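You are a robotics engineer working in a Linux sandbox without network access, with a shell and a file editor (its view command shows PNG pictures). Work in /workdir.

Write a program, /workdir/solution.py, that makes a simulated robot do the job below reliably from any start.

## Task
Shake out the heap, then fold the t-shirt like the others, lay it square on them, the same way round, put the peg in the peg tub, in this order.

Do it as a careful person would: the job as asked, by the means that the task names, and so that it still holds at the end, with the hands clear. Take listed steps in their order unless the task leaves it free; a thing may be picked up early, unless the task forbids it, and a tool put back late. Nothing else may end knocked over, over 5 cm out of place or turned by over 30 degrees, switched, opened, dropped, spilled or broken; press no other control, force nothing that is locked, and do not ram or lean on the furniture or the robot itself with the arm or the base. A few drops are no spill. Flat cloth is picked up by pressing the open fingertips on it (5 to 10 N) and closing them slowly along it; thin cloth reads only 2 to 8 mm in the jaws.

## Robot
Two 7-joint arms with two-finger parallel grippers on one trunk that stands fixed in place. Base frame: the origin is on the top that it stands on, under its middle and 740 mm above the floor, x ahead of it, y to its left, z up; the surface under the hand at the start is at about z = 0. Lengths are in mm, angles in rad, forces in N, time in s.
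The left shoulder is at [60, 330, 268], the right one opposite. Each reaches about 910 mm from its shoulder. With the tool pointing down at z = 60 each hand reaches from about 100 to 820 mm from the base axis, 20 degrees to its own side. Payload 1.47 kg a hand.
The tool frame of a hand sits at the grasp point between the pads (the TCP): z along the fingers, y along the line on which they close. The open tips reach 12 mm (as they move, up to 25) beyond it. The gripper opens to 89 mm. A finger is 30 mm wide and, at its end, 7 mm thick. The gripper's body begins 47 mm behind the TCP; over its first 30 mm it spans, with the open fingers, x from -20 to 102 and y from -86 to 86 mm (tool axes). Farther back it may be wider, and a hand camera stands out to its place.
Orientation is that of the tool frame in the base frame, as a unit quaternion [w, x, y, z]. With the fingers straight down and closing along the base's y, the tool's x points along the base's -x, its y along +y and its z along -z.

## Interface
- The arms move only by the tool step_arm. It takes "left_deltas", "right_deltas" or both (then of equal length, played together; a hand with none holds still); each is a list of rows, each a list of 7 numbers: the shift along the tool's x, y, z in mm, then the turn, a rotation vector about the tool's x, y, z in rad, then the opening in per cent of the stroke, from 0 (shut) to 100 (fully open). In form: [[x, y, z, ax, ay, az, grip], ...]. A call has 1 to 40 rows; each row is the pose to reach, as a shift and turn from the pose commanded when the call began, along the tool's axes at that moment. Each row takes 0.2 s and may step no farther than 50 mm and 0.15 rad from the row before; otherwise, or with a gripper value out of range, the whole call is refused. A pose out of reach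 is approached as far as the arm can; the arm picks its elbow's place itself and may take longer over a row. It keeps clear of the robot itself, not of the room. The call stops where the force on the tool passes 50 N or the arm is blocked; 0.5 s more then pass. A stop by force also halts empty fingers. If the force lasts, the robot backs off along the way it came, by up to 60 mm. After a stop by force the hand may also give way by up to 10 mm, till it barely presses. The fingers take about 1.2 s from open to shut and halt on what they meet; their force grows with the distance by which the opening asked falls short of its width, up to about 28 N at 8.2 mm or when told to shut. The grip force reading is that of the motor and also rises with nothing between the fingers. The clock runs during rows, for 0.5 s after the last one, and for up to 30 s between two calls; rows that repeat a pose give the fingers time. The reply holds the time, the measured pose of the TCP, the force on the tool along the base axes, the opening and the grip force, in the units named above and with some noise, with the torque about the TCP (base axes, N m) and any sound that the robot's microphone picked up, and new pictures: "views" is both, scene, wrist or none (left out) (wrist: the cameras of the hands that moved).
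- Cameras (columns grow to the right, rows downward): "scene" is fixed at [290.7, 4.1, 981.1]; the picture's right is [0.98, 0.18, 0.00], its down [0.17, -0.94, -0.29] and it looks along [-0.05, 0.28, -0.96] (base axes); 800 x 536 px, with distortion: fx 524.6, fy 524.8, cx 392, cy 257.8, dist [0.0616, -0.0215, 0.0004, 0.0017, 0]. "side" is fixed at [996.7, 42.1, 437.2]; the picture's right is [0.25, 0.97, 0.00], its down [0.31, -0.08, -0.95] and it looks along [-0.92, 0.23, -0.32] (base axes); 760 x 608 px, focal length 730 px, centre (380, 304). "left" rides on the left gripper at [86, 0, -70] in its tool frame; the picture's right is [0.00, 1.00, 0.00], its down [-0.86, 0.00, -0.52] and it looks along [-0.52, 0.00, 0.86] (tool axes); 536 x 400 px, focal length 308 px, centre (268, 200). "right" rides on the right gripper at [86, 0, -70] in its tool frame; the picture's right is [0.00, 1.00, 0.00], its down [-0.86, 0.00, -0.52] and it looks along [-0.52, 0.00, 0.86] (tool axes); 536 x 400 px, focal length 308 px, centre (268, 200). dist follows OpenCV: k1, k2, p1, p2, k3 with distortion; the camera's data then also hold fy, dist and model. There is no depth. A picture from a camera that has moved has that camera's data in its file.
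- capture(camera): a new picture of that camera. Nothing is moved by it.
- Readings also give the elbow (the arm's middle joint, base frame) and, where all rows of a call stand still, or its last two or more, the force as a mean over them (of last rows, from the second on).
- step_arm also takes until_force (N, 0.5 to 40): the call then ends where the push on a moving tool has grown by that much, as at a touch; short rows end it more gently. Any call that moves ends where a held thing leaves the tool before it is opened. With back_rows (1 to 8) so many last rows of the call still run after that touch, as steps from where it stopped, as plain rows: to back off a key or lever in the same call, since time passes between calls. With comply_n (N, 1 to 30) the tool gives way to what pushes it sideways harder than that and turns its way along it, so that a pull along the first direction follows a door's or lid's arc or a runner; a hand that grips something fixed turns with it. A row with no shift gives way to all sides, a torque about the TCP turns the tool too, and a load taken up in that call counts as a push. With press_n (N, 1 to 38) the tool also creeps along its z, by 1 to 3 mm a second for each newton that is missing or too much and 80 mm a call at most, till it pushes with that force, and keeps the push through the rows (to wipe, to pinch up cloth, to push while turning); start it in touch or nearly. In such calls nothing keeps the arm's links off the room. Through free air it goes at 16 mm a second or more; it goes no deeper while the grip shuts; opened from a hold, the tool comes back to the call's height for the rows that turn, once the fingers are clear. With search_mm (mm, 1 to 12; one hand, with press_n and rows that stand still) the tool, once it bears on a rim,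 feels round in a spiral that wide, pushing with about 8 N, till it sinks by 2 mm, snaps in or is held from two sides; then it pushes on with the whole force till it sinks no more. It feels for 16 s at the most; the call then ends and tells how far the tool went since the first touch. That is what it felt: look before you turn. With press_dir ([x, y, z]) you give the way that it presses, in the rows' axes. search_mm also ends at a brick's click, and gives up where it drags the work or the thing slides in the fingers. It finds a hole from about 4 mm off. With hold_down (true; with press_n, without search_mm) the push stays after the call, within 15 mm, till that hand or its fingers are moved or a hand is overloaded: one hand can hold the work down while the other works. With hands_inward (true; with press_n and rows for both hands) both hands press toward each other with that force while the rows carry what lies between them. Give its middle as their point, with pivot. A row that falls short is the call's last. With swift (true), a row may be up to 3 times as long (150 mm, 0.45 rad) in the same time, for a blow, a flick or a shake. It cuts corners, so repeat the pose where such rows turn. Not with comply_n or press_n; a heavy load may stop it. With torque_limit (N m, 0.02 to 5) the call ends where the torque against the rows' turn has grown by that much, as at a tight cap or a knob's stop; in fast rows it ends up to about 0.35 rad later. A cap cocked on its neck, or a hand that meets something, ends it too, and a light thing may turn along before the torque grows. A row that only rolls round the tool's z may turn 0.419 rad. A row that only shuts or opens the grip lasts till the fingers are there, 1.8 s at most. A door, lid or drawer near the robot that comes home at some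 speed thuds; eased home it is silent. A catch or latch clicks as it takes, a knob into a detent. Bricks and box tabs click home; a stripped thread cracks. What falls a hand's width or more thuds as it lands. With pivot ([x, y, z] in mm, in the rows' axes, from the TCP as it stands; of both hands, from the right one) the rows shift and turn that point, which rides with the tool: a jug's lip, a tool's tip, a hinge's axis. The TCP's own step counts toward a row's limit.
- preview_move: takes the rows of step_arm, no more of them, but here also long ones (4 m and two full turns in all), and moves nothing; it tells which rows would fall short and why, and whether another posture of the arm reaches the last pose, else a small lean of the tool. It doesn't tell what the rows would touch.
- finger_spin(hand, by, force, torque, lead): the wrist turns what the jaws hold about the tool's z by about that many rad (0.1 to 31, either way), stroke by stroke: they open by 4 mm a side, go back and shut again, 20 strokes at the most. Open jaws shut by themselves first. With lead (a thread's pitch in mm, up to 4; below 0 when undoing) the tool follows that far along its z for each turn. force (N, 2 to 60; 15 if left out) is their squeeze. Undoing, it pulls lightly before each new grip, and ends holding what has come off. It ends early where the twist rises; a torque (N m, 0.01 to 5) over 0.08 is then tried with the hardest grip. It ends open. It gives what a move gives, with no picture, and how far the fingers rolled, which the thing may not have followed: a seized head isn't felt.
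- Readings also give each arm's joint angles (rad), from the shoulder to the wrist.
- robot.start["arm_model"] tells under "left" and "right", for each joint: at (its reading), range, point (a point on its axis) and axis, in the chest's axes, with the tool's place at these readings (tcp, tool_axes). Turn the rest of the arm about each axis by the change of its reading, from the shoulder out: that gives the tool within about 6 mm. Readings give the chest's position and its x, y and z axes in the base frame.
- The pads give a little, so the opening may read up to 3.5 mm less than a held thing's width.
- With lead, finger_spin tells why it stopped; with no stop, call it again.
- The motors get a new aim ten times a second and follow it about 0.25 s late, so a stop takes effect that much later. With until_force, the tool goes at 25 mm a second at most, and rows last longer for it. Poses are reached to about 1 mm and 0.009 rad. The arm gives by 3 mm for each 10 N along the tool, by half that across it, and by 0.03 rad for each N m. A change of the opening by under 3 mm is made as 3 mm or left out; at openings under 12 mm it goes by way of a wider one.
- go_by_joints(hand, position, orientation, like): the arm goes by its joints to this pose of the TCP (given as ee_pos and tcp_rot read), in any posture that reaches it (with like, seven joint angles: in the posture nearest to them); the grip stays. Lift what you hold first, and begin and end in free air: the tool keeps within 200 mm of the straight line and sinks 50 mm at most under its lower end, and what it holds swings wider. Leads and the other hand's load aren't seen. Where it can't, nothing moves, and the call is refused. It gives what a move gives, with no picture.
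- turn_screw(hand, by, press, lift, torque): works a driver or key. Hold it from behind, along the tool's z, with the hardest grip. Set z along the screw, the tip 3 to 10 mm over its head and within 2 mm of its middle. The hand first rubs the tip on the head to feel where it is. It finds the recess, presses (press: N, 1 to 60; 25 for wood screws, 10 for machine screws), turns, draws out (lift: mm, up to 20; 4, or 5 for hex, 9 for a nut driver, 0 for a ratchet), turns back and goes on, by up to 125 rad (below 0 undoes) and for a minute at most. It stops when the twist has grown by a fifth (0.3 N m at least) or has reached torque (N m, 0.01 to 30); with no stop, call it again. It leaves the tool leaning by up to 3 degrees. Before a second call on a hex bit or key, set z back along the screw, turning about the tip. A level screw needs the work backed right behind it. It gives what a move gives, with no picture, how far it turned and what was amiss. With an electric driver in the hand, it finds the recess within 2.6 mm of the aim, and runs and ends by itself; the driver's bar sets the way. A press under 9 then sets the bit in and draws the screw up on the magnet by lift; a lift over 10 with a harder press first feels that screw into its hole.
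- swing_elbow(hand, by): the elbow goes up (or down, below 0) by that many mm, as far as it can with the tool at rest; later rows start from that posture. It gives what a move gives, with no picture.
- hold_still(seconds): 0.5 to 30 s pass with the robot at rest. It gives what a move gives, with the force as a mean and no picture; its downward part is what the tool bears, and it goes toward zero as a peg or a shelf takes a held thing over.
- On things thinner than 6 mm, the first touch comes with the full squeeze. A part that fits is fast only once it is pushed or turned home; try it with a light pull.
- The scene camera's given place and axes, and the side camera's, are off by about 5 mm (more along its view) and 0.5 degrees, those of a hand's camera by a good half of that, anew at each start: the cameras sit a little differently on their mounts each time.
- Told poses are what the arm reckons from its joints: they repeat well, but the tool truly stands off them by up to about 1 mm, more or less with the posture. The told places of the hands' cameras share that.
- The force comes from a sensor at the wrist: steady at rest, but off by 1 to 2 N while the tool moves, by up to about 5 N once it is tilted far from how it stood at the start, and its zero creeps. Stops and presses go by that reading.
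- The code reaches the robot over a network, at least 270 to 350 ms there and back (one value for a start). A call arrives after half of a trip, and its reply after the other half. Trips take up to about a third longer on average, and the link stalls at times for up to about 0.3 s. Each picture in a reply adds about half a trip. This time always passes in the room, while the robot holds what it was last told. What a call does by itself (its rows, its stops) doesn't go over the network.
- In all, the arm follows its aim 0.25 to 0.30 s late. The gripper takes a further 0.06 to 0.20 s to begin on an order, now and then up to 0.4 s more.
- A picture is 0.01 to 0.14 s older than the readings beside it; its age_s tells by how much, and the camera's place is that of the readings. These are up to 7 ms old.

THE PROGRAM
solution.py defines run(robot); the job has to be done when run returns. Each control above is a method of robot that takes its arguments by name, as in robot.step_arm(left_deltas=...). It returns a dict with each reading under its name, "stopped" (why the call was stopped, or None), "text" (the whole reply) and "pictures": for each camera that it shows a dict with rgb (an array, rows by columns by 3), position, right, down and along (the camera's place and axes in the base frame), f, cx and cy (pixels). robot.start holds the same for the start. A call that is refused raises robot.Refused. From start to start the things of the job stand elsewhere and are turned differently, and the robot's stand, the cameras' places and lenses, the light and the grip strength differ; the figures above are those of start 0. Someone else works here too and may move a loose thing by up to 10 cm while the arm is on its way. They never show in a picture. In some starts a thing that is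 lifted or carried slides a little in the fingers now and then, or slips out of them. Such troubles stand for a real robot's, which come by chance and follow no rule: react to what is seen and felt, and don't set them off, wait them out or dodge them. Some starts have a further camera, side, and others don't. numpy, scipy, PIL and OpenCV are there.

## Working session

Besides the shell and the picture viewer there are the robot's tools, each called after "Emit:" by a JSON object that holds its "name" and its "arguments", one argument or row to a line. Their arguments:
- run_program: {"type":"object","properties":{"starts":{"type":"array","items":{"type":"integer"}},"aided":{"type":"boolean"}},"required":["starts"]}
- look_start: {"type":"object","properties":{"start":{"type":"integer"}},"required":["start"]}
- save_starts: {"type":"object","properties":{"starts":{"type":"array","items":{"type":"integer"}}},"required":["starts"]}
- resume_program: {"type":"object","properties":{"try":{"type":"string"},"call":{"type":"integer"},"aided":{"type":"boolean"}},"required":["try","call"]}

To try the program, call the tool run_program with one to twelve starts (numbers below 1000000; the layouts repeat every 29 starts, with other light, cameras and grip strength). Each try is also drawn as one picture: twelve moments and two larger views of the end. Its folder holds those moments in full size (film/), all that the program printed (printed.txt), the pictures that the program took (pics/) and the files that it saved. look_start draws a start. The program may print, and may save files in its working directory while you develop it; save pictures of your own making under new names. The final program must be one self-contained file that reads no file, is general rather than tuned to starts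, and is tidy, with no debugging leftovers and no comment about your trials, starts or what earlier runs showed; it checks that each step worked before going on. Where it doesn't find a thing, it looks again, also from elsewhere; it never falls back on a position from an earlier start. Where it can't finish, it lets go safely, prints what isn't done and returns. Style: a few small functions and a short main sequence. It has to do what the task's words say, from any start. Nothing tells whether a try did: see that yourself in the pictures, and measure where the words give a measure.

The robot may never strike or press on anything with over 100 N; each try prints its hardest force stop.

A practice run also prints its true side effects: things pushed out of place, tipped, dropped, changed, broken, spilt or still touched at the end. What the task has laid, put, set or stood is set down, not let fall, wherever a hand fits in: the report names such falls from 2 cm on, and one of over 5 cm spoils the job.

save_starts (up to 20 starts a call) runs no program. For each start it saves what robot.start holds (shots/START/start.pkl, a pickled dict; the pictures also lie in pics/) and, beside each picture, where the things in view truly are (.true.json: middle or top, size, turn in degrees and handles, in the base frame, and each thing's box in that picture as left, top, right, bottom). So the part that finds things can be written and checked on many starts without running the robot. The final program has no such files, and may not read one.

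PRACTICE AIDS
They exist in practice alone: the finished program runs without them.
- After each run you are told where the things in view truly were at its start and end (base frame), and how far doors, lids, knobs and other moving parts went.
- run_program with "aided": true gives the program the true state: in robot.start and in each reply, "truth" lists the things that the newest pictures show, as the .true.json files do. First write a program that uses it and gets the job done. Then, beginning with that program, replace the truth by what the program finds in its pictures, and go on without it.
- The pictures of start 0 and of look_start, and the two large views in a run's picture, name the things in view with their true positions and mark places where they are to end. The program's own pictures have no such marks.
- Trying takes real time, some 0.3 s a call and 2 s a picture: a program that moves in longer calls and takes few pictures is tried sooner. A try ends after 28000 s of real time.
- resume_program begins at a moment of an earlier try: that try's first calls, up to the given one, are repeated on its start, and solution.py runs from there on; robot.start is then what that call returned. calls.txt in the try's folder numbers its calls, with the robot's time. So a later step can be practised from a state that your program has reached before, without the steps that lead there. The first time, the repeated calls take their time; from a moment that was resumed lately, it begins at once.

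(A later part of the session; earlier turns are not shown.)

View /workdir/v/a.jpg

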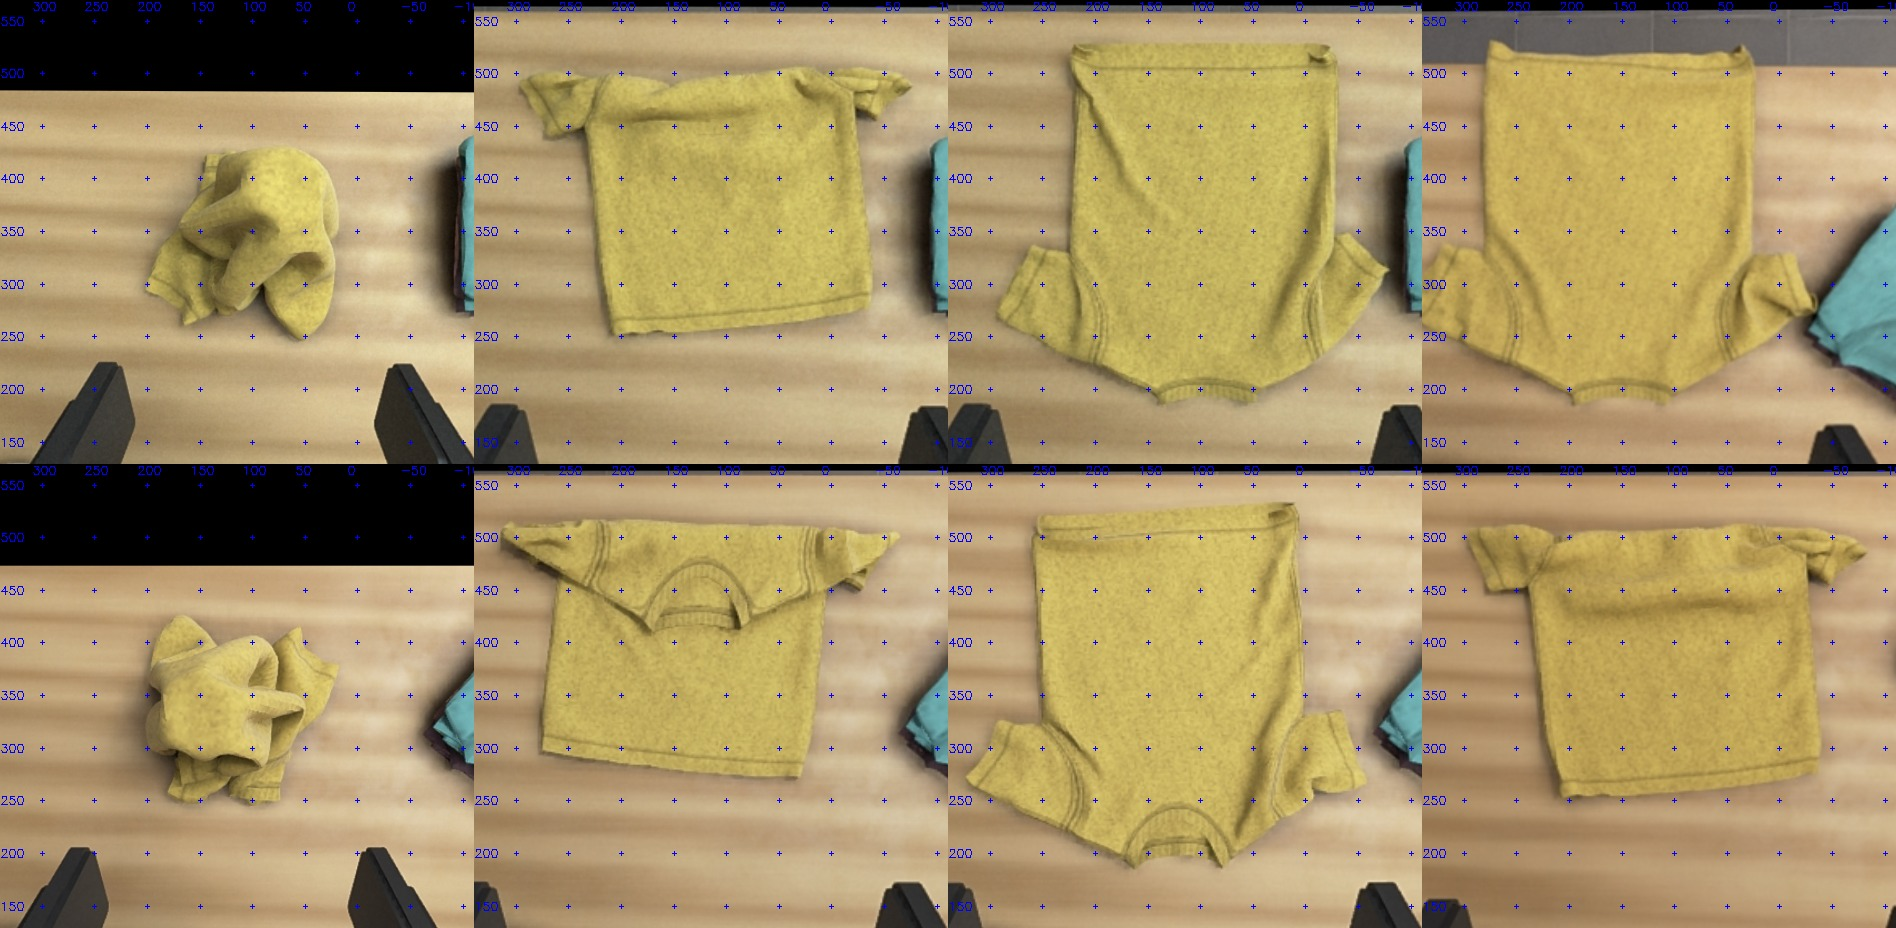

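```bash
cd /workdir && cat src/motion.py && cat dev/dbg.py && cat dev/e6.py
```

```text
import cv2
import numpy as np
from scipy import ndimage, optimize
from scipy.spatial.transform import Rotation

HANDS = ("left", "right")
SIDE = {"left": 1, "right": -1}
SHOULDER = {"left": np.array([60.0, 330.0]), "right": np.array([60.0, -330.0])}
TIP = 25.0                        # shut fingertips reach this far beyond the TCP
WRIST = 247.0                     # height of the wrist's centre over the TCP
CAMERA = np.array([86.0, 0.0, -70.0])
CAMERA_PITCH = 0.543
ROLL_RANGE = 2.8                  # usable wrist roll to either side of the arm's plane
INNER_REACH = 230.0               # an upright hand cannot come nearer to its shoulder


class Trouble(Exception):
    """A step did not work out."""


def unit(angle):
    return np.array([np.cos(angle), np.sin(angle)])


def angle_of(v):
    return float(np.arctan2(v[1], v[0]))


def wrap(angle, period=2 * np.pi):
    return (angle + period / 2) % period - period / 2


def pose(xy, z, heading, grip, lean=(0.0, 0.0)):
    """A hand's state: TCP, direction of the tool's x, lean (toward which the wrist tips) and opening."""
    return np.array([xy[0], xy[1], z, heading, lean[0], lean[1], grip], float)


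def rotation(p):
    return Rotation.from_rotvec([-p[5], p[4], 0]) * Rotation.from_euler("xz", [np.pi, p[3]])


def changed(p, shift=(0, 0, 0), grip=None):
    q = p.copy()
    q[:3] += shift
    q[6] = p[6] if grip is None else grip
    return q


def arm_plane(hand, p):
    return angle_of(p[:2] + 0.6 * WRIST * p[4:6] - SHOULDER[hand])


def fitted(hand, p):
    """The pose with the lean and the roll that the arm needs to get there."""
    q = p.copy()
    out = p[:2] + WRIST * p[4:6] - SHOULDER[hand]
    lack = INNER_REACH - np.linalg.norm(out)
    if lack > 0:
        q[4:6] += unit(angle_of(out)) * lack / WRIST
    plane = arm_plane(hand, q)
    q[3] = np.clip(q[3], plane - ROLL_RANGE, plane + ROLL_RANGE)
    return q


class Arms:
    """Moves the hands along waypoints given in the base frame."""

    def __init__(self, robot):
        self.robot, self.reply = robot, robot.start
        self.grip = {h: 100.0 if self.width(h) > 12 else 0.0 for h in HANDS}

    def width(self, hand):
        return self.reply[hand + "_width"]

    def measured(self, hand):
        w, x, y, z = self.reply[hand + "_tcp_rot"]
        return np.array(self.reply[hand + "_ee_pos"], float), Rotation.from_quat([x, y, z, w])

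    def now(self, hand):
        place, turn = self.measured(hand)
        up = -turn.apply([0, 0, 1])
        p = pose(place, place[2], 0, self.grip[hand], unit(angle_of(up)) * np.arccos(np.clip(up[2], -1, 1)))
        heading = angle_of((Rotation.from_rotvec([p[5], -p[4], 0]) * turn).apply([1, 0, 0]))
        rough = arm_plane(hand, p) + SIDE[hand] * self.reply[hand + "_joint angles"][6]
        p[3] = rough + wrap(heading - rough)
        return p

    def rows(self, hand, path):
        place, turn = self.measured(hand)
        back = turn.inv()
        return [[*back.apply(p[:3] - place).tolist(), *(back * rotation(p)).as_rotvec().tolist(), float(p[6])]
                for p in path]

    def play(self, paths, views="none", **options):
        """Runs one pose a row; tells whether the hands got to the end."""
        count = len(next(iter(paths.values())))
        for first in range(0, count, 40):
            rows = {h + "_deltas": self.rows(h, path[first:first + 40]) for h, path in paths.items()}
            self.reply = self.robot.step_arm(**rows, views=views if first + 40 >= count else "none", **options)
            for h, path in paths.items():
                self.grip[h] = path[first:first + 40][-1][6]
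            if self.reply["stopped"] or "out of reach" in self.reply["text"]:
                return False
        return True

    def move(self, ways, step=44.0, rest=0, **options):
        """Goes through each hand's waypoints, the hands in step with each other."""
        paths = {h: [self.now(h)] for h in ways}
        for goals in zip(*ways.values()):
            goals = {h: fitted(h, g) for h, g in zip(ways, goals)}
            spans = [g - paths[h][-1] for h, g in goals.items()]
            count = int(np.ceil(max(max(np.linalg.norm(s[:3]) / step, np.linalg.norm(s[3:6]) / 0.135, 1) for s in spans)))
            for h, goal in goals.items():
                paths[h] += [changed(p, grip=goal[6]) for p in np.linspace(paths[h][-1], goal, count + 1)[1:]]
        return self.play({h: path[1:] + path[-1:] * rest for h, path in paths.items()}, **options)

    def swing_to(self, hand, p):
        """Goes by the joints to a pose in free air, in the plain elbow-up posture."""
        plane, s = arm_plane(hand, p), SIDE[hand]
        like = [-s * plane, 0.0, 0.0, 1.9, 0.0, 1.3, s * (p[3] - plane)]
        x, y, z, w = rotation(p).as_quat().tolist()
        self.reply = self.robot.go_by_joints(hand=hand, position=p[:3].tolist(), orientation=[w, x, y, z], like=like)


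def view_pose(xy, height, heading=0.0):
    """The pose in which the hand's camera looks straight down and sees xy clear of the fingers."""
    p = pose((0, 0), 0, heading, 100, -CAMERA_PITCH * unit(heading))
    p[:3] = np.append(xy - 0.2 * height * unit(heading), height) - rotation(p).apply(CAMERA)
    return p


import time as _time
class Spy:
    def __init__(self, robot):
        self._r, self.start, self.Refused, self.t0, self.n = robot, robot.start, robot.Refused, _time.time(), 0
        self.last = robot.start
    def __getattr__(self, name):
        f = getattr(self._r, name)
        def call(*a, **k):
            try:
                r = f(*a, **k)
            except self.Refused as e:
                self.log("REFUSED", name, e); raise
            self.n += 1
            if "t" in r: self.last = r
            extra = [l[:170] for l in r.get("text", "").split("\n") if not l.startswith(("t:", "left_", "right_", "chest", "left joints", "right joints"))]
            s = [t for t in r.get("truth", None) or [] if "yellow" in t["name"]]
            s = f"{np.array(s[0]['own_corners']).astype(int).tolist()} open {s[0]['lies_open']} top {s[0]['top_z']}" if s else ""
            self.log(self.n, name, r.get("t"), "wall %.0f" % (_time.time() - self.t0), *[f"{h[0]}{np.round(r[h+'_ee_pos']).astype(int).tolist()} F{r[h+'_force']} w{r[h+'_width']} q{np.round(r[h+'_joint angles'],1).tolist()} ez{r[h+'_elbow'][2]:.0f}" for h in ("left", "right") if h + "_ee_pos" in r], extra or "", s)
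            return r
        return call
    def log(self, *a):
        with open("log.txt", "a") as f: print(*a, file=f)
    def snap(self, name, cam="side"):
        try: r = self._r.capture(camera=cam)
        except Exception: return
        self.n += 1
        cv2.imwrite(name + ".jpg", r["pictures"][cam]["rgb"][:, :, ::-1])


PARK = {"left": pose((330, 470), 320, 0.4, 100), "right": pose((330, -250), 320, 0.0, 100)}
def truth(A, name="yellow"):
    return [t for t in A.reply["truth"] if name in t["name"]][0]
def look(A, xy, height=480, hand="right", heading=0.):
    A.move({hand: [view_pose(np.array(xy, float), height, heading)]}, rest=1, views="wrist")
    A.robot.log("LOOK", A.robot.n, truth(A) if any("yellow" in t["name"] for t in A.reply["truth"]) else "")
def pinch(A, grips, opening=40):
    A.move({h: [pose(xy, 130, a, opening), pose(xy, 50, a, opening), pose(xy, 38, a, opening), pose(xy, 31, a, opening)] for h, (xy, a) in grips.items()})
    A.play({h: [changed(A.now(h), grip=g) for g in [opening] * 3 + list(np.arange(opening - 7, 14, -7)) + [0, 0]] for h in grips}, press_n=7)
    return all(A.width(h) > .8 for h in grips)
def pair(mid, z, span, across=np.pi / 2, grip=0):
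    return {h: pose(mid + SIDE[h] * span / 2 * unit(across), z, across - (h == "right") * np.pi, grip) for h in HANDS}
def both(*steps):
    return {h: [s[h] for s in steps] for h in HANDS}
def spread(A, pl, pr, length, cy, x_end, shake, name, most):
    a = angle_of(pl - pr)
    A.swing_to("right", pose(pr, 250, a - np.pi, 40) if a - np.pi - angle_of(pr - SHOULDER["right"]) > -ROLL_RANGE else fitted("right", pose(pr, 250, a - np.pi, 40)))
    if not pinch(A, dict(left=(pl, a), right=(pr, a - np.pi))): print(name, "missed", A.width("left"), A.width("right"))
    span = np.linalg.norm(pl - pr) - 10; mid = np.array([340, cy]); z = length + 130
    A.move(both(pair((pl + pr) / 2, 130, span, a), pair(mid, z, max(span, most - 110))), rest=1)
    A.move(both(pair(mid, z, most + 20)), step=5, until_force=2.5)
    span = np.linalg.norm(A.now("left")[:2] - A.now("right")[:2]) - 8
    print(name, "span", span, A.width("left"), A.width("right"))
    if shake:
        A.move(both(pair(mid, z, span - 15)))
        A.play(both(*[pair(mid + [dx, 0], z + dz, span - 15) for dx, dz in [(30, 60), (30, 60), (-30, -50), (-30, -50)] * 2 + [(0, 0)] * 3]), swift=True)
    A.move(both(pair(mid, z, span)), rest=2); A.robot.snap(name + "_hang")
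    x0 = x_end - length - 10
    A.move(both(pair(np.array([x0 + 20, cy]), length + 70, span), pair(np.array([x0, cy]), length + 30, span), pair(np.array([x_end - 70, cy]), 110, span), pair(np.array([x_end, cy]), 40, min(span, 320))), step=35)
    now = {h: A.now(h) for h in HANDS}
    A.move({h: [changed(now[h], grip=30), changed(now[h], grip=30), changed(now[h], (0, 0, 110), 30)] for h in HANDS})
    A.move(dict(left=[PARK["left"]], right=[view_pose(np.array([350., cy]), 480)]), rest=1, views="wrist")
    t = truth(A); print(name, "open", t["lies_open"], np.array(t["own_corners"]).astype(int).tolist())
def run(robot):
    A = Arms(Spy(robot))
    c = np.array(truth(A)["centre"][:2])
    A.swing_to("left", view_pose(np.array([340., 430]), 480))
    A.swing_to("right", view_pose(np.array([360., -200]), 480))
    A.move({h: [changed(A.now(h), grip=100)] for h in HANDS}, views="both")
    look(A, c, 330)
    look(A, c, 480)
    oc = np.array(truth(A)["own_corners"])[2:, :2]; oc = oc[np.argsort(-oc[:, 1])]
    oc = [p + 14 * unit(angle_of(c - p)) for p in oc]
    cy = c[1] + 10
    spread(A, *oc, 260, cy, 490, True, "s1", 390)
    t = truth(A); oc = np.array(t["own_corners"])[:2, :2]; oc = oc[np.argsort(-oc[:, 1])]
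    e = unit(angle_of(oc[0] - oc[1])); n = np.array([e[1], -e[0]]); n *= np.sign(n @ (np.array(t["centre"][:2]) - oc[0]))
    if np.linalg.norm(oc[0] - oc[1]) < 150 or e[1] < .5: return
    spread(A, oc[0] + 12 * n - 7 * e, oc[1] + 12 * n + 7 * e, 325, cy, 490, False, "s2", 245)
```

```bash
cd /workdir && cat dev/e5.py dev/base.py dev/geo.py dev/orth.py dev/mont.py; ls runs shots/0 runs/012_start0 runs/012_start0/pics; cat shots/0/*.json 2>/dev/null | head -100; ls shots/0/*
```

```text
def carry(A, p, yaw, face):
    """p: middle of fold edge; yaw: direction from the open end to the fold edge"""
    u = np.array([np.cos(yaw), np.sin(yaw)])
    pinch2(A, dict(right=(p - 10 * u, down(-np.pi/2))), opening=55); snap(A, "a2")
    q = p - 120 * u
    A.go(right=[([*(p - 30 * u), 110],), ([*q, 260],)], step=30); brief(A, "hang"); snap(A, "a3")
    t = [t for t in A.last["truth"] if "teal" in t["name"]][0]
    c, a = np.array(t["centre"][:2]), np.radians(t["yaw"] - 90); v = np.array([np.cos(a), np.sin(a)])
    d = (a - yaw + (np.pi if face else 0) + np.pi/2 + 1) % (2*np.pi) - 1 - np.pi/2
    y = -np.pi/2 + d
    if y > 0: y -= 2 * np.pi
    print("yaw", y)
    A.go(right=[([*(c - 100 * v), 260], down(-np.pi/2 + (y + np.pi/2) * k)) for k in (.33, .66, 1)], hold=2); brief(A, "above"); snap(A, "a4")
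    R0 = A.rot("right"); path = []
    ax = np.array([-v[1], v[0], 0])
    for s, h, lean in ((-100, 175, 0), (-70, 140, .15), (-35, 105, .3), (0, 75, .45), (35, 45, .6), (70, 18, .75), (84, 8, .8)):
        R = Rot.from_rotvec(ax * lean) * R0
        path.append((np.array([*(c + s * v), 42 + h]) - R.apply([0, 0, 18]), R))
    A.go(right=path, step=20); brief(A, "laid"); snap(A, "a5")
    A.go(right=(None, None, 30))
    A.go(right=(A.pos("right") - A.rot("right").apply([0, 0, 70]),), step=20)
    look(A, "b2", z=250, xy=c + [-30, 0])
def run(robot):
    A = Arms(robot)
    pinch2(A, dict(right=((512, 80), down(-np.pi/2))), opening=45)
    arc(A, dict(right=((212, 98), [0, -.5, 0])), 130, n=16, end=22); brief(A, "over"); snap(A, "a0")
    A.go(right=(None, None, 30))
    A.go(right=(A.pos("right") - A.rot("right").apply([0, 0, 70]),))
    look(A, "b1", z=300, xy=(300, 92)); snap(A, "a1")
    c = np.array(shirt(A)["corners"]); print(c)
    carry(A, np.array([np.sort(c[:, 0])[2:].mean(), c[:, 1].mean()]), 0, True)
import numpy as np, cv2, time
from scipy.spatial.transform import Rotation as Rot, Slerp

HANDS = ("left", "right")

def down(yaw=0.0, lean=0.0):
    return Rot.from_euler("z", yaw) * Rot.from_euler("y", np.pi - lean)

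class Arms:
    def __init__(self, robot):
        self.robot, self.last = robot, robot.start
        self.grip = {h: (100.0 if self.last[h + "_width"] > 85 else 0.0 if self.last[h + "_width"] < 9 else self.last[h + "_width"]/.89) for h in HANDS}
    def pos(self, h): return np.array(self.last[h + "_ee_pos"], float)
    def rot(self, h):
        w, x, y, z = self.last[h + "_tcp_rot"]
        return Rot.from_quat([x, y, z, w])
    def play(self, paths, views="none", **kw):
        n = max(len(p) for p in paths.values())
        for i in range(0, n, 40):
            rows = {}
            for h, path in paths.items():
                path = (path + [path[-1]] * n)[i:min(i + 40, n)]
                p0, inv = self.pos(h), self.rot(h).inv()
                rows[h + "_deltas"] = [[*map(float, inv.apply(p - p0)), *map(float, (inv * r).as_rotvec()), float(g)] for p, r, g in path]
                self.grip[h] = path[-1][2]
            self.last = self.robot.step_arm(**rows, views=views if i + 40 >= n else "none", **kw)
            extra = [l for l in self.last["text"].split("\n") if not l.startswith(("t:", "left_", "right_", "chest", "left joints", "right joints"))]
            if extra: print("   TEXT", extra)
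            if self.last["stopped"]:
                break
        return self.last
    def go(self, step=45.0, turn=0.14, hold=0, **kw):
        goals = {h: kw.pop(h) for h in HANDS if h in kw}
        goals = {h: g if isinstance(g, list) else [g] for h, g in goals.items()}
        cur = {h: (self.pos(h), self.rot(h), self.grip[h]) for h in goals}
        paths = {h: [] for h in goals}
        for k in range(max(map(len, goals.values()))):
            nxt, n = {}, 1
            for h, g in goals.items():
                p, r, o = (*g[min(k, len(g) - 1)], None, None)[:3]
                nxt[h] = (cur[h][0] if p is None else np.array(p, float), cur[h][1] if r is None else r, cur[h][2] if o is None else o)
                n = max(n, np.linalg.norm(nxt[h][0] - cur[h][0]) / step, (cur[h][1].inv() * nxt[h][1]).magnitude() / turn)
            n = int(np.ceil(n))
            for h in goals:
                (p0, r0, _), (p1, r1, o) = cur[h], nxt[h]
                v = (r0.inv() * r1).as_rotvec()
                paths[h] += [(p0 + (p1 - p0) * i / n, r0 * Rot.from_rotvec(v * i / n), o) for i in range(1, n + 1)]
            cur = nxt
        for h in goals: paths[h] += [paths[h][-1]] * hold
        return self.play(paths, **kw)
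    def show(self, tag=""):
        l = self.last
        print(tag, "t", l["t"], "wall %.0f" % (time.time() - T0), *[f"{h[0]}: {l[h+'_ee_pos']} F{l[h+'_force']} w{l[h+'_width']} g{l[h+'_grasp_force']}" for h in HANDS], flush=True)
        for t in l.get("truth", []) or []:
            if "yellow" in t["name"]: print("    ", t)
T0 = time.time()
def shirt(A):
    return [t for t in A.last["truth"] if "yellow" in t["name"]][0]
def brief(A, tag):
    l = A.last; s = [t for t in l.get("truth", []) if "yellow" in t["name"]]
    s = s[0] if s else {}
    print(tag, "t", l["t"], "wall %.0f" % (time.time() - T0), *[f"{h[0]}:{np.round(l[h+'_ee_pos']).astype(int).tolist()} F{l[h+'_force']} w{l[h+'_width']}" for h in HANDS],
          "\n     ", np.array(s.get("own_corners", [])).astype(int).tolist(), s.get("neck"), s.get("lies_open"), s.get("top_z"), flush=True)
def snap(A, name, cam="side"):
    r = A.robot.capture(camera=cam)
    cv2.imwrite(name + ".png", r["pictures"][cam]["rgb"][:, :, ::-1])
    return r["pictures"][cam]
def frame(z, y):
    z = np.array(z, float); z /= np.linalg.norm(z); y = np.array(y, float); y -= z * (y @ z); y /= np.linalg.norm(y)
    return Rot.from_matrix(np.column_stack([np.cross(y, z), y, z]))
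def pinch2(A, pts, opening=50, force=7):
    A.go(**{h: [([*xy, 90], R, opening), ([*xy, 40],)] for h, (xy, R) in pts.items()})
    A.go(**{h: ([*xy, 29],) for h, (xy, R) in pts.items()}, step=6)
    A.play({h: [(A.pos(h), A.rot(h), g) for g in [opening] * 4 + list(np.linspace(opening, 0, 8)) + [0] * 2] for h in pts}, press_n=force); brief(A, "pinched")
def look(A, name, xy=(330, 100), h="right", z=380):
    A.go(**{h: ([*xy, z], down(-np.pi + .01, -.54), 100)}, views="wrist", hold=1); brief(A, "look")
    cv2.imwrite(name + ".png", A.last["pictures"][h]["rgb"][:, :, ::-1])
def arc(A, moves, height, n=10, end=8):
    """moves: hand -> (xy, lean vector)"""
    paths = {}
    for h, (xy, lean) in moves.items():
        p0, r0 = A.pos(h), A.rot(h); paths[h] = []
        for k in range(1, n + 1):
            a = np.pi * k / n; s = (1 - np.cos(a)) / 2
            R = Rot.from_rotvec(np.array(lean) * k / n) * r0
            tip = np.array([*(p0[:2] + (np.array(xy) - p0[:2]) * s), 2 + height * np.sin(a) + end * s])
            paths[h].append((tip - R.apply([0, 0, 25]), R, 0))
    A.play(paths)
import numpy as np, cv2
def project(cam, P):
    P=np.asarray(P,float)
    d=P-np.asarray(cam['position'])
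    z=d@np.asarray(cam['along']); zz=np.maximum(z,1e-3)
    x=d@np.asarray(cam['right'])/zz; y=d@np.asarray(cam['down'])/zz
    if cam.get('dist') is not None:
        k1,k2,p1,p2,k3=cam['dist']; r2=np.minimum(x*x+y*y,1.5)
        g=1+k1*r2+k2*r2*r2+k3*r2**3
        x,y=x*g+2*p1*x*y+p2*(r2+2*x*x), y*g+p1*(r2+2*y*y)+2*p2*x*y
    return np.stack([cam['cx']+cam['f']*x, cam['cy']+cam.get('fy',cam['f'])*y],-1)
def ortho(cam,x0,x1,y0,y1,res,z=0):
    xs=np.arange(x1,x0,-res); ys=np.arange(y1,y0,-res)
    X,Y=np.meshgrid(xs,ys,indexing='ij')
    uv=project(cam,np.stack([X,Y,np.full_like(X,z,dtype=float)],-1)).astype(np.float32)
    return cv2.remap(np.ascontiguousarray(cam['rgb']),uv[...,0]-.5,uv[...,1]-.5,cv2.INTER_LINEAR)
import sys,json; sys.path.insert(0,'/workdir/dev')
from geo import *
# orth.py out x0 x1 y0 y1 res z files...
def load(f):
    c=json.load(open(f[:-4]+'.json')); c['rgb']=cv2.imread(f); return c
def grid(im,x0,x1,y0,y1,res):
    for x in range(int(np.ceil(x0/50))*50,int(x1),50):
        for y in range(int(np.ceil(y0/50))*50,int(y1),50):
            cv2.drawMarker(im,(int((y1-y)/res),int((x1-x)/res)),(255,0,0),cv2.MARKER_CROSS,5)
        cv2.putText(im,str(x),(0,int((x1-x)/res)+4),0,.4,(255,0,0),1)
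    for y in range(int(np.ceil(y0/50))*50,int(y1),50): cv2.putText(im,str(y),(int((y1-y)/res)-10,10),0,.4,(255,0,0),1)
    return im
if __name__=='__main__':
    x0,x1,y0,y1,res,z=map(float,sys.argv[2:8])
    ims=[grid(ortho(load(f),x0,x1,y0,y1,res,z),x0,x1,y0,y1,res) for f in sys.argv[8:]]
    n=max(1,1900//ims[0].shape[1])
    if len(ims)>n:
        while len(ims)%n: ims.append(0*ims[0])
    cv2.imwrite(sys.argv[1],np.vstack([np.hstack(ims[i:i+n]) for i in range(0,len(ims),n)]),[cv2.IMWRITE_JPEG_QUALITY,92])
import sys,cv2,numpy as np,glob
# usage: mont.py out cols height files...
out,cols,h=sys.argv[1],int(sys.argv[2]),int(sys.argv[3])
ims=[]
for f in sys.argv[4:]:
    im=cv2.imread(f); im=cv2.resize(im,(int(im.shape[1]*h/im.shape[0]),h),interpolation=cv2.INTER_AREA if h<im.shape[0] else cv2.INTER_CUBIC)
    cv2.putText(im,f.split('/')[-1][:-4],(4,16),0,0.55,(0,0,255),2); ims.append(im)
rows=[np.hstack(ims[i:i+cols]) for i in range(0,len(ims),cols)]
w=max(r.shape[1] for r in rows)
cv2.imwrite(out,np.vstack([np.pad(r,((0,0),(0,w-r.shape[1]),(0,0))) for r in rows]),[cv2.IMWRITE_JPEG_QUALITY,92])
runs:
003_start0
004_start0
004_start12
004_start13
004_start6
005_start6
006_start6
007_start6
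008_start6
009_start6
010_start6
011_start6
012_start0
012_start12
012_start13
012_start15
012_start19
012_start2
012_start23
012_start26
012_start4
012_start5
012_start6
012_start8

runs/012_start0:
calls.txt
film
film.png
log.txt
pics
printed.txt
s1_hang.jpg
s2_hang.jpg
solution.py

runs/012_start0/pics:
000_left.json
000_left.png
000_right.json
000_right.png
000_scene.json
000_scene.png
000_side.json
000_side.png
004_left.json
004_left.png
004_right.json
004_right.png
004_scene.json
004_scene.png
005_right.json
005_right.png
006_right.json
006_right.png
020_side.json
020_side.png
024_left.json
024_left.png
024_right.json
024_right.png
034_side.json
034_side.png
038_left.json
038_left.png
038_right.json
038_right.png

shots/0:
pics
start.pkl
shots/0/start.pkl

shots/0/pics:
000_left.json
000_left.png
000_left.true.json
000_right.json
000_right.png
000_right.true.json
000_scene.json
000_scene.png
000_scene.true.json
000_side.json
000_side.png
000_side.true.json
```

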